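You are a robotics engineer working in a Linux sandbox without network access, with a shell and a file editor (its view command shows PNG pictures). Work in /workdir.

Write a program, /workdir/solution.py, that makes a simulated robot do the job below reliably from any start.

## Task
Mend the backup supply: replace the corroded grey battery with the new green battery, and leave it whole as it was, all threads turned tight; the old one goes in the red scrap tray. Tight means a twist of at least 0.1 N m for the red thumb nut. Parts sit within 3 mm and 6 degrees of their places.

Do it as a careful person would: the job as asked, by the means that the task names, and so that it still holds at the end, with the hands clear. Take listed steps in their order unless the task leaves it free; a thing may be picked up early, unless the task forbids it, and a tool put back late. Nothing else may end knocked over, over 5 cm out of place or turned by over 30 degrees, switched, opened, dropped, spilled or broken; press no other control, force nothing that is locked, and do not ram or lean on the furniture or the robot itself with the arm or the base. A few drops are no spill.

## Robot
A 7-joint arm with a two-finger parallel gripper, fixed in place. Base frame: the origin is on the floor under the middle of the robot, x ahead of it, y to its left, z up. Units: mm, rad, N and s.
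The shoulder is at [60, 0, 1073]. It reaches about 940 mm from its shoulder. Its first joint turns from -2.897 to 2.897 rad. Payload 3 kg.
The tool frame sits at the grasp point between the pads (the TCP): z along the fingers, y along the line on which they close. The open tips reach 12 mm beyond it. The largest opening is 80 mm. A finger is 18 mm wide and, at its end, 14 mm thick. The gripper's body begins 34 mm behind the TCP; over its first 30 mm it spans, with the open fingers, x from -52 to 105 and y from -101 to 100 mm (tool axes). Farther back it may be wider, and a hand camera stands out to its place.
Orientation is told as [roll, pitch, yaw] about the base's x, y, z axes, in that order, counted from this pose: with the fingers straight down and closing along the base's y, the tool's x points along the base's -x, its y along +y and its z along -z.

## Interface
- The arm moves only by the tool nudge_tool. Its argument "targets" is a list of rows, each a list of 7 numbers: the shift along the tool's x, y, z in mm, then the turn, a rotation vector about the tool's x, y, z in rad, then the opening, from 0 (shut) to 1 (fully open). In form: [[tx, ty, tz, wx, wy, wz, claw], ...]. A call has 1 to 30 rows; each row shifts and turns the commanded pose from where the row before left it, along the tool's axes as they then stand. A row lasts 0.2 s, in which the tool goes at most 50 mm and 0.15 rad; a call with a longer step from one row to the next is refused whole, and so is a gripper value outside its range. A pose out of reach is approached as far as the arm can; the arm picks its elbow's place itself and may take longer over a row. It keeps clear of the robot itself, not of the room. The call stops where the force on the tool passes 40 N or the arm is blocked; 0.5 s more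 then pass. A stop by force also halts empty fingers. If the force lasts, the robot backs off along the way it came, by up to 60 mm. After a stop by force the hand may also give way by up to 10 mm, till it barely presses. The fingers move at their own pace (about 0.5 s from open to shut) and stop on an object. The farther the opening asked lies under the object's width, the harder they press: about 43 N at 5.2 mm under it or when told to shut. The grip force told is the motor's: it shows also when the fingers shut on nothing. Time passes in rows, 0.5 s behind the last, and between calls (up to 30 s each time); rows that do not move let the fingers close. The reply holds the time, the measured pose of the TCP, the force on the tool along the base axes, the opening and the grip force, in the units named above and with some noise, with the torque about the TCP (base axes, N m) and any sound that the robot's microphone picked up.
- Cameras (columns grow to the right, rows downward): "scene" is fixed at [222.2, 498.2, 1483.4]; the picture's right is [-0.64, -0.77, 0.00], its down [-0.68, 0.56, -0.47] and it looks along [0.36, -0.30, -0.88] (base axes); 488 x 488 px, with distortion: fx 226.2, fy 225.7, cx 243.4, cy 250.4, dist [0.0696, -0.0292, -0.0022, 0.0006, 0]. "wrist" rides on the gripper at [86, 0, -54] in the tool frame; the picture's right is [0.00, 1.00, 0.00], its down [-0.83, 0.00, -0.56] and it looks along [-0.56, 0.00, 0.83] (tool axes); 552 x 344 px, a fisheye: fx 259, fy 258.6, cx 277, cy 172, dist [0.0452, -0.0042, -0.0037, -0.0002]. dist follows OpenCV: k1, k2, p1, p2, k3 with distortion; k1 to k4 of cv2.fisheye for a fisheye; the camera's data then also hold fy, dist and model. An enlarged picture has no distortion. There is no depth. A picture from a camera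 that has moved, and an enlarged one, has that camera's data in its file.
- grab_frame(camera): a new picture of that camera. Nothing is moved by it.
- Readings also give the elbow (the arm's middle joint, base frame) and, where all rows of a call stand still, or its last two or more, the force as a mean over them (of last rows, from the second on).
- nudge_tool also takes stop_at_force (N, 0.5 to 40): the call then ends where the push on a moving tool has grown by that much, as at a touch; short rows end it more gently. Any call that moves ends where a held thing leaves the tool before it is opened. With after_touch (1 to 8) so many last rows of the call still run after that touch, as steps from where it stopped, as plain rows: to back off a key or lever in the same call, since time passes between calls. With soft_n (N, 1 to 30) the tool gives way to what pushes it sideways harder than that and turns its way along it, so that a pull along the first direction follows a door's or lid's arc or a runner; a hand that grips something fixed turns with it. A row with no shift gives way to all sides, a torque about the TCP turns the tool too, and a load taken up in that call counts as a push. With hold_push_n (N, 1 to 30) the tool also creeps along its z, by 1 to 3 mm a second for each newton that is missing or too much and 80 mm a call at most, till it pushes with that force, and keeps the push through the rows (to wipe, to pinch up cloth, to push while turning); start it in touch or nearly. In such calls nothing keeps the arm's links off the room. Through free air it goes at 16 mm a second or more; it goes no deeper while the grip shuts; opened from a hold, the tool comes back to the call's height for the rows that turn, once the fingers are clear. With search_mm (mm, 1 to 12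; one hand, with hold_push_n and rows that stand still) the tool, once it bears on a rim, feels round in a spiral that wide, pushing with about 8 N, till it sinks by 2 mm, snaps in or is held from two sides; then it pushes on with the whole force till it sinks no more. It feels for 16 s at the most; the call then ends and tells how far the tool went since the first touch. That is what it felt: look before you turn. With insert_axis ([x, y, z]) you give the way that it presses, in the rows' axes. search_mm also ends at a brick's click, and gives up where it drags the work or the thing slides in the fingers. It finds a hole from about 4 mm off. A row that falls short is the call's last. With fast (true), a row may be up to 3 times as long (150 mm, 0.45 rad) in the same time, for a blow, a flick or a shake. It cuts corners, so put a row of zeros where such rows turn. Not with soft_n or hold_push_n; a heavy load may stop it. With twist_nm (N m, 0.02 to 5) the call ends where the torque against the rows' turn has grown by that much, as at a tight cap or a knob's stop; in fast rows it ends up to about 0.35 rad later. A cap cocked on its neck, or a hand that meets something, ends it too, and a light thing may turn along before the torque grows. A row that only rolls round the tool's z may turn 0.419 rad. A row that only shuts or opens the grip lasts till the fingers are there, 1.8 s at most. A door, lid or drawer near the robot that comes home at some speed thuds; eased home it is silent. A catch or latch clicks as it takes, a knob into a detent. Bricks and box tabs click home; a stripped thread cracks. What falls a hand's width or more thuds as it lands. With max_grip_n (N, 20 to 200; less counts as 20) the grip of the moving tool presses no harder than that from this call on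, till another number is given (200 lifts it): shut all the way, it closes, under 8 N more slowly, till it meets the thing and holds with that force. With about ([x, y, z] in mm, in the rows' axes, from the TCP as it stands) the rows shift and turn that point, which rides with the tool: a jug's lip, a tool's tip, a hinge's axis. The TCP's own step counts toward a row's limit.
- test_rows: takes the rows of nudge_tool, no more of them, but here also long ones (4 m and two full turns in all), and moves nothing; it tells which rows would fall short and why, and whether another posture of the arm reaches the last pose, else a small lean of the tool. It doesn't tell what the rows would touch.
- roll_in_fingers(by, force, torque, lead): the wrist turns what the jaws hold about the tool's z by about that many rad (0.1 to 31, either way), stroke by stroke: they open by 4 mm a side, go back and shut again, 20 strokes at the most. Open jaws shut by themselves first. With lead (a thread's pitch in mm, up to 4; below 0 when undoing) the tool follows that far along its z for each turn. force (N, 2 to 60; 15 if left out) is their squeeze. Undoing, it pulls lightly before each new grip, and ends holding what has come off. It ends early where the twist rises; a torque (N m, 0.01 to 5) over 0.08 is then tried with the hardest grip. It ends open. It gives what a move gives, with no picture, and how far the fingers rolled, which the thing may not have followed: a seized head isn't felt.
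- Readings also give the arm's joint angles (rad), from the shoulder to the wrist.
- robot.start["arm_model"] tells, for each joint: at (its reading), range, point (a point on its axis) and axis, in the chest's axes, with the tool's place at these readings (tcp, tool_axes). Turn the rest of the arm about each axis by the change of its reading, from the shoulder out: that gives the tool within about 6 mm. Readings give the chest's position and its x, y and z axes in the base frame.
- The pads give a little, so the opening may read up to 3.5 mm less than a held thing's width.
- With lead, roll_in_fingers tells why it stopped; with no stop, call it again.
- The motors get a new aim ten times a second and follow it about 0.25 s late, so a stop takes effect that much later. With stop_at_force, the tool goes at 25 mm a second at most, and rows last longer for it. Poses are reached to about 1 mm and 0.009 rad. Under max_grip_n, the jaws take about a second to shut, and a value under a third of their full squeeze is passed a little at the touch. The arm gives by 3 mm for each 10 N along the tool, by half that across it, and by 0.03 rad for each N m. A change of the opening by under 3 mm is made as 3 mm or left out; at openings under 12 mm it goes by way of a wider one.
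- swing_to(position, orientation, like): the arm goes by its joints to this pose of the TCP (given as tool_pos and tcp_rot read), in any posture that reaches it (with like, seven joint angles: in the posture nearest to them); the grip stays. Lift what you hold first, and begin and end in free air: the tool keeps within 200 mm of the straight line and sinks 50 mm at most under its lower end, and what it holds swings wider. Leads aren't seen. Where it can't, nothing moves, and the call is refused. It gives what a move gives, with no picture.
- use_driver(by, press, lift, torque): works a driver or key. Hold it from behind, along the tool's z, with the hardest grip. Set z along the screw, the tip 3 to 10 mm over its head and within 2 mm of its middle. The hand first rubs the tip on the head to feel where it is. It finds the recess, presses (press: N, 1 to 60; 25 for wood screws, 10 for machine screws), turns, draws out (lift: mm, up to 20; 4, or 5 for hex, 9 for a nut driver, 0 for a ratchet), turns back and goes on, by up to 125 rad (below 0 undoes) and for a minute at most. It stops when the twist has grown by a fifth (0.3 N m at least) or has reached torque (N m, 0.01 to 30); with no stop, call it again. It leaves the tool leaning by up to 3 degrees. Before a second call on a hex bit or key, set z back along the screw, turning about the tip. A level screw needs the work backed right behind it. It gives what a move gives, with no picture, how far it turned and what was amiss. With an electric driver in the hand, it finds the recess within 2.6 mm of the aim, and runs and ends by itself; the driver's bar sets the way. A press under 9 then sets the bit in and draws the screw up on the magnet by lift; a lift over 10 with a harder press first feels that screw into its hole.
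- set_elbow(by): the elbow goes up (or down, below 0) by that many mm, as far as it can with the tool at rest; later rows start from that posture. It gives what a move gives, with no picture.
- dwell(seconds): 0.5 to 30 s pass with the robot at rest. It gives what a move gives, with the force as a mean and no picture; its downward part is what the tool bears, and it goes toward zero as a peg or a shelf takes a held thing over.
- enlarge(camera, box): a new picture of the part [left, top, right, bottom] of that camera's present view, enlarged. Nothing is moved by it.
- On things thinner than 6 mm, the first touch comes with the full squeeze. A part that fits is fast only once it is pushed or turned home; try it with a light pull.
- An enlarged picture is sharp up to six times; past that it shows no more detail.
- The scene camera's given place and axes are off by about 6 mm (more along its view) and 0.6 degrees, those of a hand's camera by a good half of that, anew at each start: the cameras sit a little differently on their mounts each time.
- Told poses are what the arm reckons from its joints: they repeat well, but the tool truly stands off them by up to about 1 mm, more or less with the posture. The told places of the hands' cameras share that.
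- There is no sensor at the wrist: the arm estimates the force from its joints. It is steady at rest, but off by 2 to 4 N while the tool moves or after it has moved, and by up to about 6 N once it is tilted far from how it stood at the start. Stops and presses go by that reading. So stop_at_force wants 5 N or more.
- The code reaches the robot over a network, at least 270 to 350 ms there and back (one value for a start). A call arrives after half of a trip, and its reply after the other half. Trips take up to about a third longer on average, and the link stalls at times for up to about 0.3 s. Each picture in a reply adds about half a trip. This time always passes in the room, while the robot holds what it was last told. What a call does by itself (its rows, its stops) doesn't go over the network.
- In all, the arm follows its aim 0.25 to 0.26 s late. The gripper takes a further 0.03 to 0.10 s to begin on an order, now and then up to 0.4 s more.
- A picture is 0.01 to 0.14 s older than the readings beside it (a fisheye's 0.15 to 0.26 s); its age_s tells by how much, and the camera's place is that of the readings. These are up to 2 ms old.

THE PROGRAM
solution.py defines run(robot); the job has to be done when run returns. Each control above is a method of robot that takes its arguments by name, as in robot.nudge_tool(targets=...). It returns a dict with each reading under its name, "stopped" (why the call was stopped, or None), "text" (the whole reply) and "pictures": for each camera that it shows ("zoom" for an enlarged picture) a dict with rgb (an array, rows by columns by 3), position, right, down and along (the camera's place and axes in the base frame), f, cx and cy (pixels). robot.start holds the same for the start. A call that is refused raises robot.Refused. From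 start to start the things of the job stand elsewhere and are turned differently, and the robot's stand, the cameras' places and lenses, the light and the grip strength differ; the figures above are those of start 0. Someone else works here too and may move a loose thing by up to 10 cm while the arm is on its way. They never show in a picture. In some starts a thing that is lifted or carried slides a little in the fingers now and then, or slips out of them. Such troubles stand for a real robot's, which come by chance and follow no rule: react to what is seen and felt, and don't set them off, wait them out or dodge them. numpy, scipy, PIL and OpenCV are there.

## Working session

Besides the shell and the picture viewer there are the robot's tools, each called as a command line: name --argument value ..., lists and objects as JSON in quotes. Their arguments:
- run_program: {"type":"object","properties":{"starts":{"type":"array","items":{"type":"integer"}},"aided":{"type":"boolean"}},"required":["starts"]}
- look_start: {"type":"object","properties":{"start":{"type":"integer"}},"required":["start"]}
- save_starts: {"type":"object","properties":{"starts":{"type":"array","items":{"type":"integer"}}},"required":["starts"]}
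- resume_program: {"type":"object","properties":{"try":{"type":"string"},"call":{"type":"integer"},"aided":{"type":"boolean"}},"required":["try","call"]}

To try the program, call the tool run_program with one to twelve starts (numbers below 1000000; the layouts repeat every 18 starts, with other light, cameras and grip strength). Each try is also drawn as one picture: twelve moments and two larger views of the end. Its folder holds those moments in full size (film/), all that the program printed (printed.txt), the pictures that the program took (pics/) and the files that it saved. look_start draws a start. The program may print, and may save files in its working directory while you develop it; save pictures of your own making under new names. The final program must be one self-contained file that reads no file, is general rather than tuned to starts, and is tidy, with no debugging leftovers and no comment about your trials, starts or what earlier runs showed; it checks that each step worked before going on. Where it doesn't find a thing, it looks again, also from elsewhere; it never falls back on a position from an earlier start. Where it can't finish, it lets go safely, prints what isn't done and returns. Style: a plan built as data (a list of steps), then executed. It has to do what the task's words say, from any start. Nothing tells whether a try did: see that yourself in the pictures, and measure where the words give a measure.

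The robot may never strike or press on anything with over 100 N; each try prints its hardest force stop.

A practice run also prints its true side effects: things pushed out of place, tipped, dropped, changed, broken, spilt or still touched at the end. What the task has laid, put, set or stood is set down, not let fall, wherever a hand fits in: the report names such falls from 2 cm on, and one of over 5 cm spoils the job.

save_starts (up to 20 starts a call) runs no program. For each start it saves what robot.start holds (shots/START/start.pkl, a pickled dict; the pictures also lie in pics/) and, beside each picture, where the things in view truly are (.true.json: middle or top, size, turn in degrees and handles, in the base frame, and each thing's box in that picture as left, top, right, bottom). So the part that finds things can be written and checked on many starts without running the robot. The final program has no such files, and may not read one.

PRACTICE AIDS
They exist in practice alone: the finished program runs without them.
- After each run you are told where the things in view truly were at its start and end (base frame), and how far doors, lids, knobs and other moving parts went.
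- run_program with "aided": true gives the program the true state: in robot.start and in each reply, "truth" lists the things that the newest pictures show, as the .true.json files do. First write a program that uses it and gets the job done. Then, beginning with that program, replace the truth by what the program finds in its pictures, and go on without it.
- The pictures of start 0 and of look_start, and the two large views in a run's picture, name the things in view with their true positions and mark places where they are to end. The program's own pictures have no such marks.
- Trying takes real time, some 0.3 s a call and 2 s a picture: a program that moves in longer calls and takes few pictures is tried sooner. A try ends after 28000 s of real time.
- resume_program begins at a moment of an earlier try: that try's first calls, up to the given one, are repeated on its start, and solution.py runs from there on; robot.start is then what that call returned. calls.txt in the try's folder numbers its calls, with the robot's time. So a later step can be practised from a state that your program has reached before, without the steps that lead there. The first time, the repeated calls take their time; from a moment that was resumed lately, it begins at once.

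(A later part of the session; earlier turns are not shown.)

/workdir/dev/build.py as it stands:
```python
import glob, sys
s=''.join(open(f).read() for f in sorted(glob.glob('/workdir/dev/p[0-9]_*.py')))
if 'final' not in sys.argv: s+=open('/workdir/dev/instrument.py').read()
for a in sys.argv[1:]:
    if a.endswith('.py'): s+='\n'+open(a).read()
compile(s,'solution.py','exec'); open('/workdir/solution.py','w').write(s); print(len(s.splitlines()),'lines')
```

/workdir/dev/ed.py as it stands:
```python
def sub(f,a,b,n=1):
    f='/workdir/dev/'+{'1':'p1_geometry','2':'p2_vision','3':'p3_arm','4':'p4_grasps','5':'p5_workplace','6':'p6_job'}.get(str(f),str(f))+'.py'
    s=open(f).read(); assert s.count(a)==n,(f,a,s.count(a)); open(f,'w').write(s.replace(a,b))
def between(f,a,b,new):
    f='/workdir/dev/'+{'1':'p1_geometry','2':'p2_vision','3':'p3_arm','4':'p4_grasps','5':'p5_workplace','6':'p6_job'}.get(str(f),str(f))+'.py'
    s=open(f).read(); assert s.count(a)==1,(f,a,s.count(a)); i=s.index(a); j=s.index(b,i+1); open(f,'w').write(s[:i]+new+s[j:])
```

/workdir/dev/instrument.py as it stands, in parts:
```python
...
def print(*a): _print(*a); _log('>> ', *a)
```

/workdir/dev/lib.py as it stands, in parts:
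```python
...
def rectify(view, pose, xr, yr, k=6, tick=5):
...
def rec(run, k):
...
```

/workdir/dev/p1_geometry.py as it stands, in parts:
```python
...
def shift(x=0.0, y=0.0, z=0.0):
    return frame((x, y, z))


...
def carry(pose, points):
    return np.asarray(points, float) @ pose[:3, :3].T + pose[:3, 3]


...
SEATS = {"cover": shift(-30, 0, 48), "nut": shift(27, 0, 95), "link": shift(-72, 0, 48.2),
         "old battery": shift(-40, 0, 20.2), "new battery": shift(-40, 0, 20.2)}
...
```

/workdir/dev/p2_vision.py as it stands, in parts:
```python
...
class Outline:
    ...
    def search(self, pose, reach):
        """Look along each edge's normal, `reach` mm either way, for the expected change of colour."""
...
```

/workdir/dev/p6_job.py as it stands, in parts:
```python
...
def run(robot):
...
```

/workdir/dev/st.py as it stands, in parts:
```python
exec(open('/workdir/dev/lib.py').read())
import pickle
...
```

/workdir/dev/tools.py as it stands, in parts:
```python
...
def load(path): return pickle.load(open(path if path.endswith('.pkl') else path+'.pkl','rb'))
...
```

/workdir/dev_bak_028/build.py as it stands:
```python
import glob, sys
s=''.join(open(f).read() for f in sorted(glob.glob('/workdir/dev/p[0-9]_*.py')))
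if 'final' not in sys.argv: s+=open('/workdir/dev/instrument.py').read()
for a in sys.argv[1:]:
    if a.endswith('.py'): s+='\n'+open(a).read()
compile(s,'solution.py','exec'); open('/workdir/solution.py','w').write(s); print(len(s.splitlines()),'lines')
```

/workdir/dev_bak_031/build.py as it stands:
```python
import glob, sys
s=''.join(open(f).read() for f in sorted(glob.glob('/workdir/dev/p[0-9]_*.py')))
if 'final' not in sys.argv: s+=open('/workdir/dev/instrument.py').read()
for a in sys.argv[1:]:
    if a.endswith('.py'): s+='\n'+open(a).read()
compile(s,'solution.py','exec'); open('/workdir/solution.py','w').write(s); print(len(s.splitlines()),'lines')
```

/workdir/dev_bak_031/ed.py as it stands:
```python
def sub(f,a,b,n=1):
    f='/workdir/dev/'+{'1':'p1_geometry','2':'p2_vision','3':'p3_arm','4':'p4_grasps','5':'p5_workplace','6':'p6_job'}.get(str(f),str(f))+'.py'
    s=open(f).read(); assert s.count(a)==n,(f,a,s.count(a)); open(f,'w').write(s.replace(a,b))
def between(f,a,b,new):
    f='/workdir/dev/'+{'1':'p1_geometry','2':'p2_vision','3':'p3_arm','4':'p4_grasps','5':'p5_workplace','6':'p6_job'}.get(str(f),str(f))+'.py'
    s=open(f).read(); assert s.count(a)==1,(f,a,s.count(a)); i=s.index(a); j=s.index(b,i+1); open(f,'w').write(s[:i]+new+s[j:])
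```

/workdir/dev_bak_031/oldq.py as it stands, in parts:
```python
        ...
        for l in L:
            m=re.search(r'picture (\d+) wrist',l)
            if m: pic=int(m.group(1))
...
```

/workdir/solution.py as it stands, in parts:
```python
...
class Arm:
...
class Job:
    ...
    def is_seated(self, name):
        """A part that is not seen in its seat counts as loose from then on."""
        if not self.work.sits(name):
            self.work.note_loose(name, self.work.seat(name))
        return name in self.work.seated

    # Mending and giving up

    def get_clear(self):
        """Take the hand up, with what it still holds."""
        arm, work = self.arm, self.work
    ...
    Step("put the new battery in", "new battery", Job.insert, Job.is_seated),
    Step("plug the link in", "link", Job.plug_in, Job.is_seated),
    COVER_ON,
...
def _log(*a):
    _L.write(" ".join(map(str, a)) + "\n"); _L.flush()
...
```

```bash
cd /workdir && python3 - <<'EOF'
exec(open('/workdir/dev/ed.py').read())
sub(6,"""        return name in self.work.seated

    # Mending""","""        return name in self.work.seated

    def is_snapped_in(self, name):
        return self.is_seated(name) and "snap" in self.arm.heard

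    # Mending""")
sub(6,"""Job.plug_in, Job.is_seated)""","""Job.plug_in, Job.is_snapped_in)""")
EOF
cat > dev/weak.py <<'EOF'


# DEV ONLY: the first hard presses are too weak, to exercise the second push and the retry of the link
_press = Arm.press; _weak = [0]
def _weak_press(self, force, rows):
    if force == 30:
        _weak[0] += 1
        limit = 1 + int(abs(self.robot.start['pictures']['scene']['position'][0]) * 10) % 2
        if _weak[0] <= limit: _log('WEAK press'); force = 3
    return _press(self, force, rows)
Arm.press = _weak_press
EOF
python3 dev/build.py dev/weak.py && tail -12 solution.py
```

```text
1744 lines



# DEV ONLY: the first hard presses are too weak, to exercise the second push and the retry of the link
_press = Arm.press; _weak = [0]
def _weak_press(self, force, rows):
    if force == 30:
        _weak[0] += 1
        limit = 1 + int(abs(self.robot.start['pictures']['scene']['position'][0]) * 10) % 2
        if _weak[0] <= limit: _log('WEAK press'); force = 3
    return _press(self, force, rows)
Arm.press = _weak_press
```

run_program --starts '[68,69,70,71]' --aided true

```text
start 68: the program ran to its end; ended at 769 s after 223 calls; force stops 0; side effects: none; picture: runs/033_start68/film.png
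truly, at the start (base frame, mm): small backup supply middle [510.0, -105.0, 791.0], turned -133.0 degrees; new green battery middle [661.0, 144.0, 766.0], turned 107.0 degrees; battery cover middle [530.0, -84.0, 820.0], turned -133.0 degrees; red thumb nut middle [491.0, -125.0, 842.0], turned -133.0 degrees; red scrap tray top [680.0, -380.0, 744.0], turned 90.0 degrees
truly, at the end (base frame, mm): small backup supply middle [509.0, -105.0, 791.0], turned -134.0 degrees; battery cover middle [530.0, -83.0, 820.0], turned -134.0 degrees; red thumb nut middle [490.0, -125.0, 842.0], turned -130.0 degrees; corroded grey battery middle [680.0, -380.0, 770.0], turned -165.0 degrees; red scrap tray top [680.0, -380.0, 744.0], turned 90.0 degrees; red scrap tray middle [680.0, -380.0, 752.0], turned -90.0 degrees
Done: the new battery is in, the supply is closed, and the old battery is in the scrap tray.

start 69: the program ran to its end; ended at 836 s after 250 calls; force stops 0; side effects: none; picture: runs/033_start69/film.png
truly, at the start (base frame, mm): small backup supply middle [378.0, -550.0, 791.0], turned -135.0 degrees; new green battery middle [537.0, -339.0, 766.0], turned 16.0 degrees; battery cover middle [399.0, -529.0, 820.0], turned -135.0 degrees; red thumb nut middle [359.0, -569.0, 842.0], turned -135.0 degrees; red scrap tray top [247.0, -714.0, 744.0], turned 45.0 degrees; red scrap tray middle [247.0, -714.0, 752.0], turned -135.0 degrees
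truly, at the end (base frame, mm): small backup supply middle [378.0, -549.0, 791.0], turned -136.0 degrees; battery cover middle [400.0, -528.0, 820.0], turned -136.0 degrees; red thumb nut middle [359.0, -568.0, 842.0], turned -155.0 degrees; corroded grey battery middle [247.0, -715.0, 770.0], turned 165.0 degrees; red scrap tray top [247.0, -714.0, 744.0], turned 45.0 degrees; red scrap tray middle [247.0, -714.0, 752.0], turned -135.0 degrees; leaflet middle [654.0, -622.0, 873.0], turned -153.0 degrees
Tried to plug the link in, but the check does not bear it out.
Done: the new battery is in, the supply is closed, and the old battery is in the scrap tray.

start 70: the program ran to its end; ended at 773 s after 210 calls; force stops 0; side effects: none; picture: runs/033_start70/film.png
truly, at the start (base frame, mm): small backup supply middle [616.0, 493.0, 791.0], turned -23.0 degrees; new green battery middle [505.0, 661.0, 766.0], turned 30.0 degrees; battery cover middle [589.0, 505.0, 820.0], turned -23.0 degrees; red thumb nut middle [641.0, 482.0, 842.0], turned -23.0 degrees; red scrap tray top [820.0, 354.0, 744.0], turned 135.0 degrees
truly, at the end (base frame, mm): small backup supply middle [616.0, 493.0, 791.0], turned -23.0 degrees; battery cover middle [589.0, 504.0, 820.0], turned -23.0 degrees; red thumb nut middle [641.0, 482.0, 842.0], turned -37.0 degrees; corroded grey battery middle [821.0, 354.0, 770.0], turned 15.0 degrees; red scrap tray middle [820.0, 354.0, 752.0], turned -45.0 degrees; leaflet middle [908.0, 606.0, 873.0], turned -42.0 degrees
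Done: the new battery is in, the supply is closed, and the old battery is in the scrap tray.

start 71: the program ran to its end; ended at 805 s after 242 calls; force stops 0; side effects: none; picture: runs/033_start71/film.png
truly, at the start (base frame, mm): small backup supply middle [503.0, 35.0, 791.0], turned -81.0 degrees; new green battery middle [702.0, 202.0, 766.0], turned 161.0 degrees; battery cover middle [498.0, 64.0, 820.0], turned -81.0 degrees; red thumb nut middle [507.0, 8.0, 842.0], turned -81.0 degrees; red scrap tray top [625.0, -213.0, 744.0], turned 127.0 degrees; red scrap tray middle [625.0, -213.0, 752.0], turned -53.0 degrees; blue key switch middle [580.0, 395.0, 752.0], turned -90.0 degrees; green play keycap middle [645.0, 395.0, 745.0], turned -90.0 degrees
truly, at the end (base frame, mm): small backup supply middle [502.0, 35.0, 791.0], turned -81.0 degrees; battery cover middle [497.0, 64.0, 820.0], turned -81.0 degrees; red thumb nut middle [506.0, 8.0, 842.0], turned -50.0 degrees; corroded grey battery middle [625.0, -213.0, 770.0], turned -158.0 degrees; red scrap tray top [625.0, -213.0, 744.0], turned 127.0 degrees; red scrap tray middle [625.0, -213.0, 752.0], turned -53.0 degrees; blue key switch middle [580.0, 395.0, 752.0], turned -90.0 degrees
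Tried to lift off the cover, but the part has slipped out of the fingers.
Tried to plug the link in, but the check does not bear it out.
Tried to put the cover on, but the part has slipped out of the fingers.
Done: the new battery is in, the supply is closed, and the old battery is in the scrap tray.
```

```bash
cd /workdir && for s in 68 69 70 71; do echo "-- $s"; sed -n '/WEAK/,/== put the cover on/p' runs/033_start$s/log.txt | grep -v "match\|picture\|held\|grasp" | sed -e 's/ M\[[^]]*\]//; s/j357 \[[^]]*\]//; s/nudge //' | cut -c1-215 | grep -n "WEAK\|hold_push\|heard\|TOUCH\|in seat\|>>\|'stop_at_force': 10"; done
```

```text
-- 68
1:WEAK press
2:  #155 t490.5 {'hold_push_n': 3, 'soft_n': 3, 'n': 12, 'sum': [0.0, 0.0, 0.0, 0.0, -0.0, -0.0], 'o': 0} -> [559.2, -53.5, 828.1] [0.005, 0.0, -0.757] F[0.8, 0.3, 3.5] w17.2   {'mean force': [0.78, 0.47, 2.89]}
3:  #156 t493.4 {'hold_push_n': 2, 'soft_n': 3, 'n': 10, 'sum': [0.0, 0.0, 0.0, 0.0, -0.0, -0.0], 'o': 0} -> [559.2, -53.4, 828.2] [0.005, 0.0, -0.757] F[1.2, -0.1, 1.1] w17.2   {'mean force': [1.17, 0.0, 1.69]}
8:  #162 t502.2 {'stop_at_force': 8.0, 'n': 10, 'sum': [0.88, 1.01, 48.21, 0.0, 0.0, -0.0], 'o': 0} -> [560.3, -53.1, 842.5] [0.003, 0.002, -0.757] F[1.1, 0.6, 1.9] w0.0  TOUCH 
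9:  #163 t505.0 {'hold_push_n': 30, 'soft_n': 3, 'n': 10, 'sum': [0.0, 0.0, 0.0, -0.0, 0.0, -0.0], 'o': 0} -> [559.7, -52.7, 841.0] [0.0, 0.0, -0.758] F[1.0, 1.6, 27.4] w0.0   {'mean force': [-2.46, 1.16, 26.06], 'hea
10:  #164 t507.4 {'stop_at_force': 10.0, 'n': 8, 'sum': [0.0, 0.0, 4.0, 0.0, 0.0, -0.0], 'o': 0} -> [559.6, -52.8, 841.1] [0.0, 0.0, -0.758] F[0.8, 0.3, 3.4] w0.0  TOUCH 
11:  #165 t510.3 {'hold_push_n': 2, 'soft_n': 3, 'n': 10, 'sum': [0.0, 0.0, 0.0, 0.0, 0.0, -0.0], 'o': 0} -> [560.4, -53.2, 841.0] [0.0, 0.0, -0.758] F[1.7, 0.7, 2.3] w0.0   {'mean force': [1.6, 0.67, 2.05]}
13:      in seat [-0.0 -0.5 0.0|-0.1 -0.1 0.1] sup 95
-- 69
1:WEAK press
2:  #150 t501.5 {'hold_push_n': 3, 'soft_n': 3, 'n': 12, 'sum': [0.0, 0.0, 0.0, 0.0, 0.0, 0.0], 'o': 0} -> [427.2, -498.0, 828.7] [0.003, -0.008, -0.792] F[-2.1, 0.6, 3.5] w17.3   {'mean force': [-2.05, 0.58, 2.86]}
3:  #151 t504.4 {'hold_push_n': 2, 'soft_n': 3, 'n': 10, 'sum': [0.0, 0.0, 0.0, -0.0, -0.0, 0.0], 'o': 0} -> [427.2, -498.0, 828.8] [0.005, -0.008, -0.792] F[-2.1, 0.5, 1.3] w17.3   {'mean force': [-2.02, 0.5, 1.62]}
8:  #157 t512.9 {'stop_at_force': 8.0, 'n': 10, 'sum': [-1.93, -0.04, 49.6, 0.0, 0.01, 0.0], 'o': 0} -> [428.3, -499.4, 842.8] [0.003, 0.002, -0.793] F[-0.1, 1.9, 0.7] w0.0  TOUCH 
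9:WEAK press
10:  #158 t515.7 {'hold_push_n': 3, 'soft_n': 3, 'n': 10, 'sum': [0.0, 0.0, 0.0, 0.0, -0.0, -0.0], 'o': 0} -> [428.3, -499.5, 842.8] [0.003, 0.002, -0.793] F[-0.5, 2.5, 2.5] w0.0   {'mean force': [-0.66, 2.62, 2.96]}
11:  #159 t518.1 {'stop_at_force': 10.0, 'n': 8, 'sum': [-0.01, -0.01, 4.0, 0.0, -0.0, 0.0], 'o': 0} -> [428.3, -499.5, 842.7] [0.003, 0.002, -0.793] F[-2.4, 5.1, 10.4] w0.0   
12:  #160 t520.9 {'hold_push_n': 2, 'soft_n': 3, 'n': 10, 'sum': [0.0, 0.0, -0.0, 0.0, -0.0, -0.0], 'o': 0} -> [427.9, -499.1, 842.8] [0.003, 0.0, -0.793] F[0.4, 2.2, 2.4] w0.0   {'mean force': [0.19, 2.32, 2.82]}
14:      in seat [0.0 -0.4 1.1|0.1 -0.0 -0.0] sup 98
15:>>  Tried to plug the link in, but the check does not bear it out.
16:      in seat [0.1 -0.4 1.2|0.2 -0.0 -0.1] sup 98
31:  #181 t552.0 {'stop_at_force': 7.0, 'n': 14, 'sum': [-0.23, 0.66, 20.46, 0.0, -0.0, 0.0], 'o': 0} -> [428.8, -498.3, 827.5] [-0.028, 0.007, -0.794] F[-2.8, 0.3, 3.9] w17.3  TOUCH 
33:  #182 t555.2 {'hold_push_n': 30, 'soft_n': 3, 'n': 12, 'sum': [0.0, 0.0, 0.0, 0.0, -0.0, -0.0], 'o': 0} -> [428.4, -498.3, 826.3] [-0.026, 0.0, -0.792] F[-3.5, 3.2, 30.7] w17.3   {'mean force': [-4.59, 4.16, 26.78]
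34:  #183 t558.0 {'hold_push_n': 2, 'soft_n': 3, 'n': 10, 'sum': [0.0, -0.0, 0.0, 0.0, 0.0, 0.0], 'o': 0} -> [428.4, -498.3, 826.3] [-0.024, 0.0, -0.794] F[-2.3, -0.2, 3.3] w17.3   {'mean force': [-0.24, -2.27, 4.49]}
38:      in seat [-0.0 -0.3 0.1|0.0 -0.1 -0.0] sup 98
-- 70
1:WEAK press
2:  #150 t498.0 {'hold_push_n': 3, 'soft_n': 3, 'n': 12, 'sum': [0.0, 0.0, 0.0, 0.0, -0.0, 0.0], 'o': 0} -> [550.5, 521.3, 828.4] [0.005, 0.0, 1.159] F[1.9, -0.5, 2.7] w17.2   {'mean force': [1.96, -0.5, 2.71]}
3:  #151 t500.9 {'hold_push_n': 2, 'soft_n': 3, 'n': 10, 'sum': [0.0, 0.0, 0.0, 0.0, -0.0, 0.0], 'o': 0} -> [550.4, 521.1, 828.4] [0.005, 0.0, 1.159] F[2.0, -0.4, 2.5] w17.2   {'mean force': [2.04, -0.47, 1.9]}
8:  #157 t509.8 {'stop_at_force': 8.0, 'n': 10, 'sum': [-0.57, -0.69, 48.58, 0.0, 0.0, -0.01], 'o': 0} -> [551.8, 522.2, 842.0] [0.0, 0.0, 1.166] F[0.0, -0.7, -0.6] w0.0  TOUCH 
9:  #158 t512.7 {'hold_push_n': 30, 'soft_n': 3, 'n': 10, 'sum': [-0.0, 0.0, 0.0, 0.0, 0.0, 0.0], 'o': 0} -> [551.5, 521.9, 840.8] [0.0, -0.003, 1.166] F[0.8, -0.9, 28.2] w0.0   {'mean force': [-2.79, -3.73, 24.55], '
10:  #159 t515.1 {'stop_at_force': 10.0, 'n': 8, 'sum': [0.01, -0.0, 4.0, 0.0, 0.0, 0.0], 'o': 0} -> [551.5, 521.9, 840.8] [0.0, -0.003, 1.166] F[-1.5, -3.3, 35.5] w0.0   
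11:  #160 t517.9 {'hold_push_n': 2, 'soft_n': 3, 'n': 10, 'sum': [0.0, 0.0, 0.0, 0.0, -0.0, -0.0], 'o': 0} -> [550.4, 520.6, 841.0] [0.003, 0.009, 1.166] F[3.0, -0.1, 2.8] w0.0   {'mean force': [3.44, 1.26, 6.48]}
13:      in seat [0.1 -0.6 0.1|-0.1 -0.3 0.0] sup 98
-- 71
1:WEAK press
2:  #140 t454.8 {'hold_push_n': 3, 'soft_n': 3, 'n': 12, 'sum': [0.0, 0.0, 0.0, 0.0, 0.0, -0.0], 'o': 0} -> [490.9, 105.6, 827.9] [0.0, 0.0, 0.157] F[-1.5, -0.1, 2.7] w17.3   {'mean force': [-1.41, 0.07, 2.68]}
3:  #141 t457.6 {'hold_push_n': 2, 'soft_n': 3, 'n': 10, 'sum': [0.0, 0.0, 0.0, 0.0, 0.0, -0.0], 'o': 0} -> [490.9, 105.6, 827.9] [0.0, 0.0, 0.157] F[-1.2, 0.2, 2.3] w17.3   {'mean force': [-1.18, 0.13, 2.05]}
8:  #147 t466.6 {'stop_at_force': 8.0, 'n': 10, 'sum': [-0.32, 0.36, 48.84, 0.0, -0.0, -0.0], 'o': 0} -> [491.6, 105.6, 842.5] [0.0, 0.0, 0.157] F[-2.0, 0.5, 4.1] w0.0  TOUCH 
9:WEAK press
10:  #148 t469.5 {'hold_push_n': 3, 'soft_n': 3, 'n': 10, 'sum': [0.0, 0.0, 0.0, 0.0, 0.0, -0.0], 'o': 0} -> [490.9, 105.4, 842.6] [0.0, 0.0, 0.157] F[-1.5, 0.2, 2.8] w0.0   {'mean force': [-1.56, 0.24, 2.92]}
11:  #149 t472.0 {'stop_at_force': 10.0, 'n': 8, 'sum': [0.0, 0.0, 4.0, 0.0, 0.0, -0.0], 'o': 0} -> [491.4, 105.6, 842.5] [0.0, 0.0, 0.157] F[-4.5, -0.6, 10.6] w0.0   
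12:  #150 t474.8 {'hold_push_n': 2, 'soft_n': 3, 'n': 10, 'sum': [0.0, 0.0, 0.0, 0.0, 0.0, -0.0], 'o': 0} -> [491.2, 105.6, 842.6] [0.0, 0.0, 0.157] F[-1.7, 0.6, 3.0] w0.0   {'mean force': [-1.69, 0.44, 2.89]}
14:      in seat [-0.1 -0.4 1.7|-0.4 -0.2 0.0] sup 99
15:>>  Tried to plug the link in, but the check does not bear it out.
16:      in seat [-0.1 -0.4 1.8|-0.2 -0.2 0.0] sup 97
29:  #169 t505.3 {'stop_at_force': 7.0, 'n': 14, 'sum': [-0.26, -0.23, 20.96, 0.0, -0.0, -0.01], 'o': 0} -> [490.9, 104.9, 827.3] [0.028, 0.012, 0.159] F[-1.9, 0.0, 1.0] w17.3  TOUCH 
31:  #170 t508.5 {'hold_push_n': 30, 'soft_n': 3, 'n': 12, 'sum': [0.0, 0.0, 0.0, 0.0, -0.0, 0.0], 'o': 0} -> [490.6, 105.0, 826.0] [0.021, 0.004, 0.155] F[-2.8, -3.0, 28.9] w17.3   {'mean force': [-4.2, -2.33, 26.77],
32:  #171 t511.4 {'hold_push_n': 2, 'soft_n': 3, 'n': 10, 'sum': [-0.0, 0.0, -0.0, 0.0, -0.0, -0.0], 'o': 0} -> [490.6, 105.0, 826.0] [0.021, 0.004, 0.155] F[-0.8, -0.1, 3.7] w17.3   {'mean force': [2.04, -0.43, 4.03]}
36:      in seat [-0.0 -0.5 0.4|-0.3 0.0 0.0] sup 95
```

```bash
cd /workdir && cat dev/lint.py && python3 dev/build.py final && python3 dev/lint.py; python3 -m pyflakes solution.py 2>&1 | head; grep -n "open(\|truth\|pickle\|DEV\|import " solution.py; cp solution.py final_v1.py
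```

```text
import ast, builtins, sys, re
src=open('/workdir/solution.py').read(); tree=ast.parse(src)
defs=set(dir(builtins)); attrs=set(); used=set(); usedattrs=set()
for n in ast.walk(tree):
    if isinstance(n,(ast.FunctionDef,ast.ClassDef)): defs.add(n.name); attrs.add(n.name)
    elif isinstance(n,ast.Name): (defs if isinstance(n.ctx,ast.Store) else used).add(n.id)
    elif isinstance(n,ast.arg): defs.add(n.arg)
    elif isinstance(n,ast.alias): defs.add((n.asname or n.name).split('.')[0])
    elif isinstance(n,ast.ExceptHandler) and n.name: defs.add(n.name)
    elif isinstance(n,ast.Attribute):
        if isinstance(n.ctx,ast.Store): attrs.add(n.attr)
        elif ast.unparse(n.value) in('self','arm','work','self.arm','self.work','view','Job','job'): usedattrs.add(n.attr)
print('undefined',used-defs,'attrs',usedattrs-attrs-defs)
print('unused',[d for d in (defs|attrs)-set(dir(builtins)) if len(re.findall(r'\b%s\b'%d,src))<2])
print('long',[i+1 for i,l in enumerate(src.splitlines()) if len(l)>120])
1651 lines
undefined set() attrs set()
unused []
long []
python3.13: No module named pyflakes
7:import collections
8:import contextlib
9:import functools
10:import itertools
12:import cv2
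13:import numpy as np
14:from scipy import ndimage
15:from scipy.spatial import ConvexHull
16:from scipy.spatial.transform import Rotation
```

run_program --starts '[100,101,102,103,104,105,106,107,108,109,110,111]'

```text
start 100: the program ran to its end; ended at 875 s after 241 calls; force stops 0; side effects: none; picture: runs/034_start100/film.png
truly, at the start (base frame, mm): small backup supply middle [628.0, 329.0, 791.0], turned -37.0 degrees; new green battery middle [526.0, 552.0, 766.0], turned 100.0 degrees; battery cover middle [604.0, 347.0, 820.0], turned -37.0 degrees; red thumb nut middle [649.0, 312.0, 842.0], turned -37.0 degrees; red scrap tray top [856.0, 247.0, 744.0], turned 135.0 degrees
truly, at the end (base frame, mm): small backup supply middle [627.0, 328.0, 791.0], turned -37.0 degrees; battery cover middle [604.0, 347.0, 820.0], turned -37.0 degrees; red thumb nut middle [649.0, 312.0, 842.0], turned -43.0 degrees; corroded grey battery middle [848.0, 246.0, 770.0], turned 15.0 degrees; red scrap tray top [856.0, 247.0, 744.0], turned 135.0 degrees; red scrap tray middle [856.0, 247.0, 752.0], turned -45.0 degrees; leaflet middle [891.0, 549.0, 873.0], turned -49.0 degrees
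Done: the new battery is in, the supply is closed, and the old battery is in the scrap tray.

start 101: the program ran to its end; ended at 769 s after 216 calls; force stops 0; side effects: none; picture: runs/034_start101/film.png
truly, at the start (base frame, mm): small backup supply middle [458.0, 455.0, 791.0], turned -75.0 degrees; new green battery middle [464.0, 687.0, 766.0], turned 122.0 degrees; battery cover middle [450.0, 484.0, 820.0], turned -75.0 degrees; red thumb nut middle [465.0, 429.0, 842.0], turned -75.0 degrees; red scrap tray top [785.0, 318.0, 744.0], turned 135.0 degrees
truly, at the end (base frame, mm): small backup supply middle [457.0, 454.0, 791.0], turned -75.0 degrees; battery cover middle [449.0, 484.0, 820.0], turned -75.0 degrees; red thumb nut middle [464.0, 428.0, 842.0], turned -33.0 degrees; corroded grey battery middle [785.0, 319.0, 770.0], turned 15.0 degrees; red scrap tray top [785.0, 318.0, 744.0], turned 135.0 degrees; red scrap tray middle [785.0, 318.0, 752.0], turned -45.0 degrees
Done: the new battery is in, the supply is closed, and the old battery is in the scrap tray.

start 102: the program ran to its end; ended at 830 s after 231 calls; force stops 0; side effects: none; picture: runs/034_start102/film.png
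truly, at the start (base frame, mm): small backup supply middle [523.0, 295.0, 791.0], turned -42.0 degrees; new green battery middle [533.0, 557.0, 766.0], turned 86.0 degrees; battery cover middle [500.0, 315.0, 820.0], turned -42.0 degrees; red thumb nut middle [543.0, 277.0, 842.0], turned -42.0 degrees; red scrap tray top [785.0, 318.0, 744.0], turned 135.0 degrees
truly, at the end (base frame, mm): small backup supply middle [523.0, 295.0, 791.0], turned -42.0 degrees; battery cover middle [500.0, 315.0, 820.0], turned -42.0 degrees; red thumb nut middle [543.0, 276.0, 842.0], turned 142.0 degrees; corroded grey battery middle [785.0, 318.0, 770.0], turned 15.0 degrees; red scrap tray top [785.0, 318.0, 744.0], turned 135.0 degrees; red scrap tray middle [785.0, 318.0, 752.0], turned -45.0 degrees
Done: the new battery is in, the supply is closed, and the old battery is in the scrap tray.

start 103: the program ran to its end; ended at 727 s after 208 calls; force stops 0; side effects: none; picture: runs/034_start103/film.png
truly, at the start (base frame, mm): small backup supply middle [514.0, 21.0, 791.0], turned -139.0 degrees; new green battery middle [712.0, 186.0, 766.0], turned -105.0 degrees; battery cover middle [537.0, 41.0, 820.0], turned -139.0 degrees; red thumb nut middle [494.0, 4.0, 842.0], turned -139.0 degrees; red scrap tray top [585.0, -242.0, 744.0], turned -93.0 degrees; red scrap tray middle [585.0, -242.0, 752.0], turned 87.0 degrees; leaflet middle [860.0, -239.0, 873.0], turned -105.0 degrees
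truly, at the end (base frame, mm): small backup supply middle [514.0, 21.0, 791.0], turned -139.0 degrees; battery cover middle [536.0, 41.0, 820.0], turned -139.0 degrees; red thumb nut middle [493.0, 4.0, 842.0], turned -126.0 degrees; corroded grey battery middle [586.0, -241.0, 770.0], turned 162.0 degrees; red scrap tray top [585.0, -242.0, 744.0], turned -93.0 degrees; red scrap tray middle [585.0, -242.0, 752.0], turned 87.0 degrees; blue key switch middle [580.0, 345.0, 752.0], turned -90.0 degrees; green play keycap middle [645.0, 345.0, 745.0], turned -90.0 degrees; red key switch middle [580.0, 390.0, 752.0], turned -90.0 degrees
Done: the new battery is in, the supply is closed, and the old battery is in the scrap tray.

start 104: the program ran to its end; ended at 764 s after 208 calls; force stops 0; side effects: none; picture: runs/034_start104/film.png
truly, at the start (base frame, mm): small backup supply middle [510.0, -106.0, 791.0], turned -133.0 degrees; new green battery middle [661.0, 143.0, 766.0], turned 106.0 degrees; battery cover middle [530.0, -84.0, 820.0], turned -133.0 degrees; red thumb nut middle [491.0, -125.0, 842.0], turned -133.0 degrees; red scrap tray top [680.0, -380.0, 744.0], turned 90.0 degrees
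truly, at the end (base frame, mm): small backup supply middle [508.0, -105.0, 791.0], turned -134.0 degrees; battery cover middle [529.0, -83.0, 820.0], turned -134.0 degrees; red thumb nut middle [489.0, -124.0, 842.0], turned -105.0 degrees; corroded grey battery middle [671.0, -365.0, 770.0], turned -180.0 degrees; red scrap tray top [680.0, -380.0, 744.0], turned 90.0 degrees; red scrap tray middle [680.0, -380.0, 752.0], turned -90.0 degrees
Done: the new battery is in, the supply is closed, and the old battery is in the scrap tray.

start 105: the program ran to its end; ended at 773 s after 208 calls; force stops 0; side effects: none; picture: runs/034_start105/film.png
truly, at the start (base frame, mm): small backup supply middle [378.0, -550.0, 791.0], turned -135.0 degrees; new green battery middle [537.0, -339.0, 766.0], turned 16.0 degrees; battery cover middle [399.0, -529.0, 820.0], turned -135.0 degrees; red thumb nut middle [359.0, -569.0, 842.0], turned -135.0 degrees; red scrap tray top [247.0, -714.0, 744.0], turned 45.0 degrees
truly, at the end (base frame, mm): small backup supply middle [377.0, -550.0, 791.0], turned -136.0 degrees; battery cover middle [399.0, -529.0, 820.0], turned -136.0 degrees; red thumb nut middle [358.0, -568.0, 842.0], turned -126.0 degrees; corroded grey battery middle [247.0, -714.0, 770.0], turned 165.0 degrees; red scrap tray top [247.0, -714.0, 744.0], turned 45.0 degrees; red scrap tray middle [247.0, -714.0, 752.0], turned -135.0 degrees; leaflet middle [653.0, -623.0, 873.0], turned -153.0 degrees
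Done: the new battery is in, the supply is closed, and the old battery is in the scrap tray.

start 106: the program ran to its end; ended at 792 s after 214 calls; force stops 0; side effects: none; picture: runs/034_start106/film.png
truly, at the start (base frame, mm): small backup supply middle [616.0, 493.0, 791.0], turned -23.0 degrees; new green battery middle [505.0, 661.0, 766.0], turned 30.0 degrees; battery cover middle [589.0, 505.0, 820.0], turned -23.0 degrees; red thumb nut middle [641.0, 482.0, 842.0], turned -23.0 degrees; red scrap tray top [820.0, 354.0, 744.0], turned 135.0 degrees
truly, at the end (base frame, mm): small backup supply middle [616.0, 493.0, 791.0], turned -24.0 degrees; battery cover middle [589.0, 505.0, 820.0], turned -24.0 degrees; red thumb nut middle [640.0, 482.0, 842.0], turned -34.0 degrees; corroded grey battery middle [821.0, 354.0, 770.0], turned 15.0 degrees; red scrap tray middle [820.0, 354.0, 752.0], turned -45.0 degrees; leaflet middle [908.0, 606.0, 873.0], turned -42.0 degrees
Done: the new battery is in, the supply is closed, and the old battery is in the scrap tray.

start 107: the program ran to its end; ended at 760 s after 210 calls; force stops 0; side effects: none; picture: runs/034_start107/film.png
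truly, at the start (base frame, mm): small backup supply middle [503.0, 35.0, 791.0], turned -81.0 degrees; new green battery middle [702.0, 202.0, 766.0], turned 161.0 degrees; battery cover middle [498.0, 64.0, 820.0], turned -81.0 degrees; red thumb nut middle [507.0, 8.0, 842.0], turned -81.0 degrees; red scrap tray top [625.0, -213.0, 744.0], turned 127.0 degrees
truly, at the end (base frame, mm): small backup supply middle [502.0, 34.0, 791.0], turned -82.0 degrees; battery cover middle [497.0, 64.0, 820.0], turned -82.0 degrees; red thumb nut middle [506.0, 8.0, 842.0], turned -65.0 degrees; corroded grey battery middle [624.0, -213.0, 770.0], turned -159.0 degrees; red scrap tray top [625.0, -213.0, 744.0], turned 127.0 degrees; red scrap tray middle [625.0, -213.0, 752.0], turned -53.0 degrees; blue key switch middle [580.0, 395.0, 752.0], turned -90.0 degrees
Done: the new battery is in, the supply is closed, and the old battery is in the scrap tray.

start 108: the program ran to its end; ended at 845 s after 205 calls; force stops 0; side effects: none; picture: runs/034_start108/film.png
truly, at the start (base frame, mm): small backup supply middle [617.0, 304.0, 791.0], turned -85.0 degrees; new green battery middle [463.0, 614.0, 766.0], turned -69.0 degrees; battery cover middle [615.0, 334.0, 820.0], turned -85.0 degrees; red thumb nut middle [619.0, 277.0, 842.0], turned -85.0 degrees; red scrap tray top [891.0, 212.0, 744.0], turned 135.0 degrees
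truly, at the end (base frame, mm): small backup supply middle [617.0, 303.0, 791.0], turned -86.0 degrees; battery cover middle [614.0, 333.0, 820.0], turned -86.0 degrees; red thumb nut middle [619.0, 276.0, 842.0], turned -69.0 degrees; corroded grey battery middle [873.0, 209.0, 770.0], turned 15.0 degrees; red scrap tray top [891.0, 212.0, 744.0], turned 135.0 degrees; red scrap tray middle [891.0, 212.0, 752.0], turned -45.0 degrees; leaflet middle [961.0, 441.0, 873.0], turned -42.0 degrees
Done: the new battery is in, the supply is closed, and the old battery is in the scrap tray.

start 109: the program ran to its end; ended at 821 s after 244 calls; force stops 0; side effects: none; picture: runs/034_start109/film.png
truly, at the start (base frame, mm): small backup supply middle [274.0, 480.0, 791.0], turned -40.0 degrees; new green battery middle [274.0, 804.0, 766.0], turned 163.0 degrees; battery cover middle [251.0, 500.0, 820.0], turned -40.0 degrees; red thumb nut middle [295.0, 463.0, 842.0], turned -40.0 degrees; red scrap tray top [643.0, 460.0, 744.0], turned 135.0 degrees
truly, at the end (base frame, mm): small backup supply middle [274.0, 480.0, 791.0], turned -40.0 degrees; battery cover middle [251.0, 499.0, 820.0], turned -40.0 degrees; red thumb nut middle [294.0, 463.0, 842.0], turned -4.0 degrees; corroded grey battery middle [644.0, 461.0, 770.0], turned 30.0 degrees; red scrap tray top [643.0, 460.0, 744.0], turned 135.0 degrees; red scrap tray middle [643.0, 460.0, 752.0], turned -45.0 degrees
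Done: the new battery is in, the supply is closed, and the old battery is in the scrap tray.

start 110: the program ran to its end; ended at 1148 s after 338 calls; force stops 0; side effects: none; picture: runs/034_start110/film.png
truly, at the start (base frame, mm): small backup supply middle [513.0, 428.0, 791.0], turned -33.0 degrees; new green battery middle [460.0, 721.0, 766.0], turned -32.0 degrees; battery cover middle [487.0, 444.0, 820.0], turned -33.0 degrees; red thumb nut middle [535.0, 413.0, 842.0], turned -33.0 degrees; red scrap tray top [785.0, 247.0, 744.0], turned 135.0 degrees
truly, at the end (base frame, mm): small backup supply middle [512.0, 427.0, 791.0], turned -33.0 degrees; battery cover middle [487.0, 444.0, 820.0], turned -33.0 degrees; red thumb nut middle [535.0, 413.0, 842.0], turned -67.0 degrees; corroded grey battery middle [786.0, 248.0, 770.0], turned 15.0 degrees; red scrap tray top [785.0, 247.0, 744.0], turned 135.0 degrees; red scrap tray middle [785.0, 247.0, 752.0], turned -45.0 degrees; leaflet middle [846.0, 545.0, 873.0], turned -44.0 degrees
Tried to pull out the link, but the part has slipped out of the fingers.
Tried to plug the link in, but the part has slipped out of the fingers.
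Tried to plug the link in, but the part has slipped out of the fingers.
Done: the new battery is in, the supply is closed, and the old battery is in the scrap tray.

start 111: the program ran to its end; ended at 813 s after 216 calls; force stops 0; side effects: none; picture: runs/034_start111/film.png
truly, at the start (base frame, mm): small backup supply middle [437.0, -153.0, 791.0], turned -97.0 degrees; new green battery middle [608.0, 52.0, 766.0], turned -53.0 degrees; battery cover middle [440.0, -124.0, 820.0], turned -97.0 degrees; red thumb nut middle [433.0, -180.0, 842.0], turned -97.0 degrees; red scrap tray top [622.0, -307.0, 744.0], turned 18.0 degrees
truly, at the end (base frame, mm): small backup supply middle [436.0, -154.0, 791.0], turned -97.0 degrees; battery cover middle [440.0, -124.0, 820.0], turned -97.0 degrees; red thumb nut middle [433.0, -181.0, 842.0], turned -99.0 degrees; corroded grey battery middle [623.0, -308.0, 770.0], turned 123.0 degrees; red scrap tray top [622.0, -307.0, 744.0], turned 18.0 degrees; red scrap tray middle [622.0, -307.0, 752.0], turned -162.0 degrees
Done: the new battery is in, the supply is closed, and the old battery is in the scrap tray.
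```

```bash
cd /workdir && ls runs/034_start102 runs/034_start102/film; ls runs/034_start102/pics | head -8; ls runs/034_start102/pics | wc -l; tail -32 runs/034_start102/calls.txt; cat runs/034_start102/pics/$(ls runs/034_start102/pics | grep json | tail -1)
```

```text
runs/034_start102:
calls.txt
film
film.png
pics
printed.txt
solution.py

runs/034_start102/film:
00_0s.png
01_23s.png
02_49s.png
03_133s.png
04_260s.png
05_310s.png
06_368s.png
07_432s.png
08_505s.png
09_563s.png
10_710s.png
11_830s.png
000_scene.json
000_scene.png
000_wrist.json
000_wrist.png
002_wrist.json
002_wrist.png
005_wrist.json
005_wrist.png
102
200 611.2 s grab_frame
201 616.0 s nudge_tool
202 620.3 s nudge_tool
203 621.7 s set_elbow
204 622.8 s nudge_tool
205 623.1 s grab_frame
206 628.4 s nudge_tool
207 628.8 s grab_frame
208 631.8 s nudge_tool
209 632.9 s nudge_tool
210 634.1 s nudge_tool
211 637.4 s nudge_tool
212 640.1 s nudge_tool
213 642.9 s nudge_tool
214 643.2 s grab_frame
215 645.3 s nudge_tool
216 645.6 s grab_frame
217 647.2 s nudge_tool
218 649.3 s nudge_tool
219 651.4 s nudge_tool
220 710.3 s roll_in_fingers
221 778.4 s roll_in_fingers
222 779.6 s nudge_tool
223 805.9 s roll_in_fingers
224 817.7 s roll_in_fingers
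225 819.0 s nudge_tool
226 820.6 s nudge_tool
227 821.0 s grab_frame
228 823.6 s nudge_tool
229 824.0 s grab_frame
230 825.2 s grab_frame
231 829.5 s nudge_tool
{"position": [612.0, 242.2, 1011.7], "right": [-0.4008, 0.9162, -0.0001], "down": [0.7572, 0.3314, 0.5628], "along": [0.5156, 0.2255, -0.8266], "f": 259.0, "cx": 277.0, "cy": 172.0, "fy": 258.6, "dist": [0.0452, -0.0042, -0.0037, -0.0002], "model": "fisheye", "age_s": 0.163}
```

View /workdir/runs/034_start102/film.png

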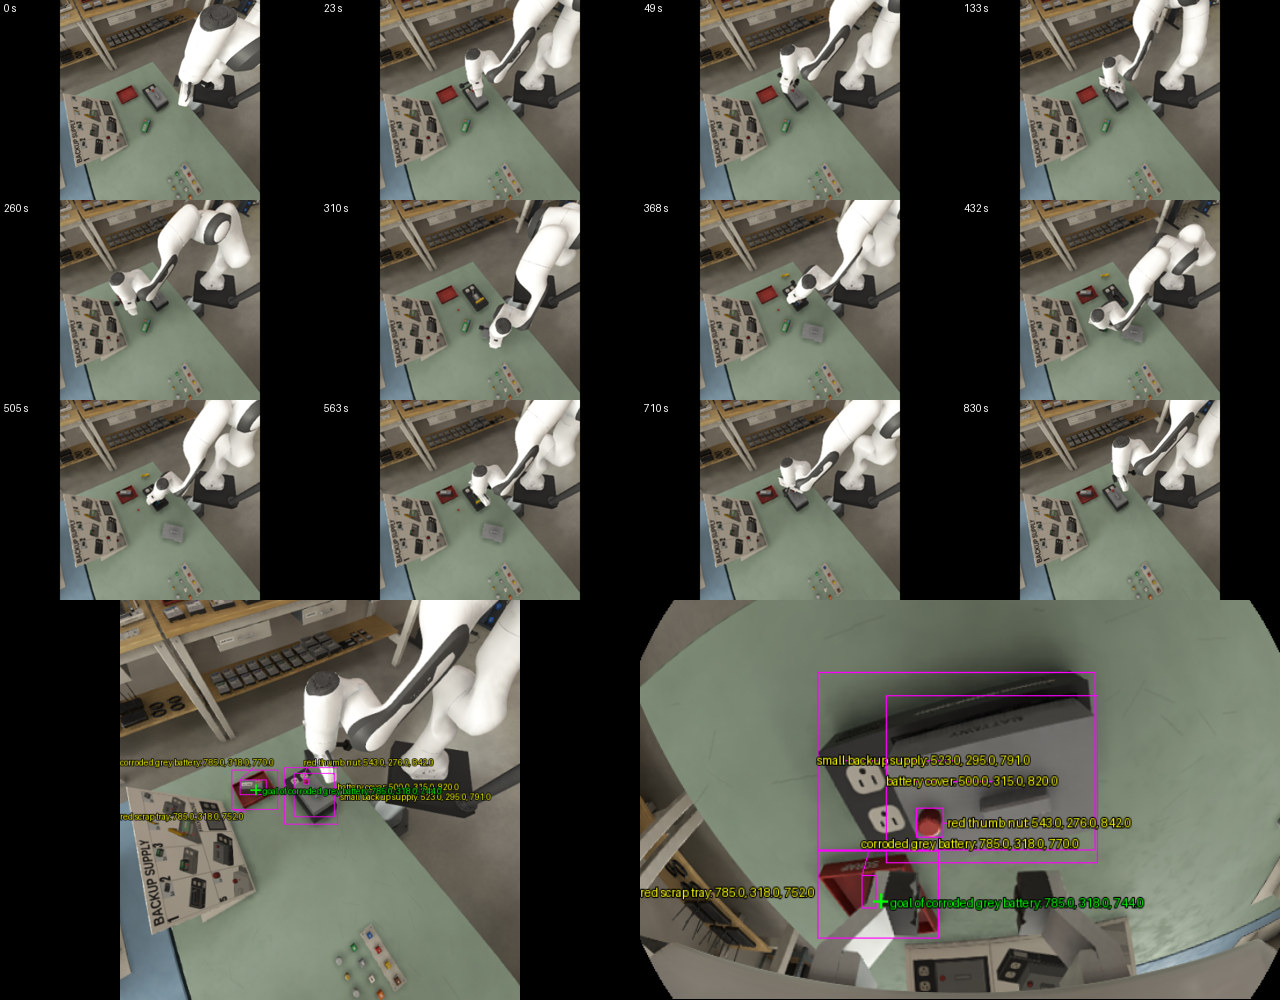

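```bash
cd /workdir && cat > dev/inside.py <<'EOF'
"""Montage of the wrist picture that follows the link's press, for each try of a run."""
import sys, glob, re, json, cv2, numpy as np
tiles=[]
for d in sorted(glob.glob('/workdir/runs/%s_*'%sys.argv[1]),key=lambda d:int(d.split('start')[1])):
    best=None
    for f in sorted(glob.glob(d+'/pics/*_wrist.png')):
        im=cv2.imread(f); b,g,r=im.astype(int).transpose(2,0,1)
        yellow=(r>1.9*b+10)&(g>1.6*b+10)&(r>90)&(g>0.62*r); yellow[230:]=0; yellow[:,:150]=0; yellow[:,400:]=0
        green=(g>1.7*r)&(g>1.35*b)&(g>60)
        n,lab,st,c=cv2.connectedComponentsWithStats(cv2.morphologyEx(yellow.astype(np.uint8),cv2.MORPH_OPEN,np.ones((3,3))))
        if n>1:
            k=1+st[1:,4].argmax(); x,y=c[k].astype(int)
            if st[k,4]>900 and green[max(y-90,0):y+90,max(x-90,0):x+90].sum()>600: best=(f,x,y,im)
    f,x,y,im=best; im=cv2.copyMakeBorder(im,160,160,160,160,0)[y+40:y+280,x:x+320][::-1,::-1].copy()
    cv2.putText(im,d.split('start')[1]+' #'+f.split('/')[-1][:3],(4,16),0,0.55,(255,255,255),2); tiles.append(im)
while len(tiles)%4: tiles.append(tiles[0]*0)
cv2.imwrite('/workdir/pics/m.png',np.vstack([np.hstack(tiles[i:i+4]) for i in range(0,len(tiles),4)]))
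EOF
python3 dev/inside.py 034
```

```text
(no output)
```

View /workdir/pics/m.png

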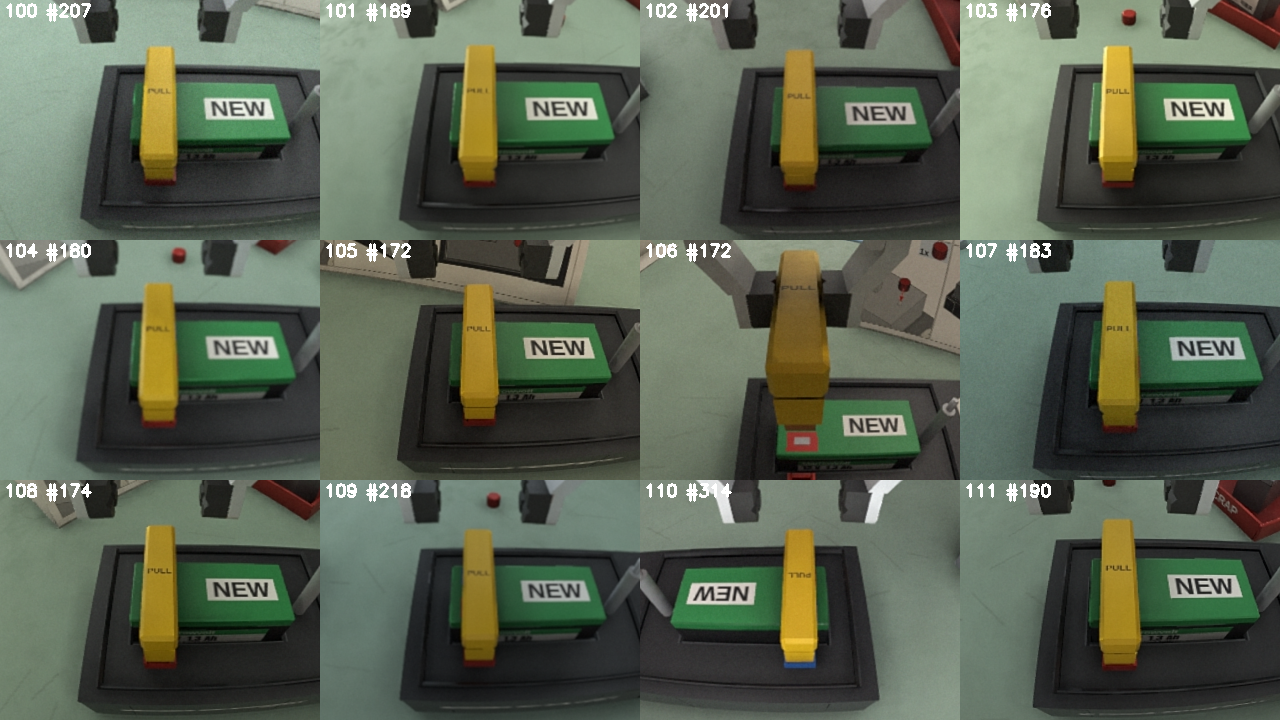

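```bash
cd /workdir && for d in runs/0[23]*_start*; do [ -f $d/log.txt ] || continue; l=$(sed -n '/== plug the link/,/== put the cover on/p' $d/log.txt | grep "held link" | grep -o "yaw [-0-9.]*" | tail -1); s=$(grep -c "snap" $d/log.txt); [ -n "$l" ] && echo "$(basename $d) $l snap $s"; done | awk '{a=$3<0?-$3:$3; if (a>20) print; else n++} END {print n, "same way"}'; python3 - <<'EOF'
import pickle,glob
for f in sorted(glob.glob('/workdir/runs/032_start56/v*.pkl')):
    d=pickle.load(open(f,'rb'))
    for t in d['truth'] or []:
        if 'link' in t['name'] or 'plug' in t['name']: print(f[-8:],t); break
    else: continue
    break
EOF
ls /workdir/pics /workdir | head -80
```

```text
028_start38 yaw 179.5 snap 1
028_start39 yaw 179.8 snap 1
028_start40 yaw 179.7 snap 1
031_start50 yaw 179.6 snap 1
031_start55 yaw -179.6 snap 1
43 same way
v014.pkl {'name': 'yellow battery link', 'centre': [452.0, 466.0, 809.0], 'size': [18.0, 80.0, 41.0], 'yaw': -33.0, 'tilt': 0, 'foot_top_z': [788.0, 829.0]}
/workdir:
dev
dev_bak_016
dev_bak_017
dev_bak_027
dev_bak_028
dev_bak_031
final_v1.py
pics
runs
shots
solution.py
start0

/workdir/pics:
a.png
b.png
m.png
sc_a.png
sc_b.png
scenes0.png
scenes1.png
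wrists0.png
wrists1.png
```

```bash
cd /workdir && cat > dev/linktop.py <<'EOF'
exec(open('/workdir/dev/lib.py').read())
import glob,re
tiles=[]
for d in ['/workdir/runs/032_start56','/workdir/runs/032_start65','/workdir/runs/032_start62']:
    L=open(d+'/log.txt').read().splitlines(); pic=None; ks=[]; on=False
    for l in L:
        m=re.search(r'picture (\d+) wrist',l)
        if m: pic=int(m.group(1))
        if l.startswith('=='): on='link' in l
        if on and m: ks.append(pic)
    for k in ks:
        v,b,dd=rec(d,k)
        p=b['link'][1] if 'link' in b else b['supply'][1]@SEATS['link']
        im=rectify(v,p@shift(z=41),(-12,12),(-42,42),k=5,tick=1000)
        cv2.putText(im,'%d %.0f'%(k,np.linalg.norm(v.eye-carry(p,(0,0,41)))),(2,12),0,0.45,(255,255,255),1); tiles.append(im)
    print(len(ks))
n=10
while len(tiles)%n: tiles.append(tiles[0]*0)
cv2.imwrite('/workdir/pics/m.png',np.vstack([np.hstack(tiles[i:i+n]) for i in range(0,len(tiles),n)])[:,:,::-1])
EOF
python3 dev/linktop.py
```

```text
9
9
9
```

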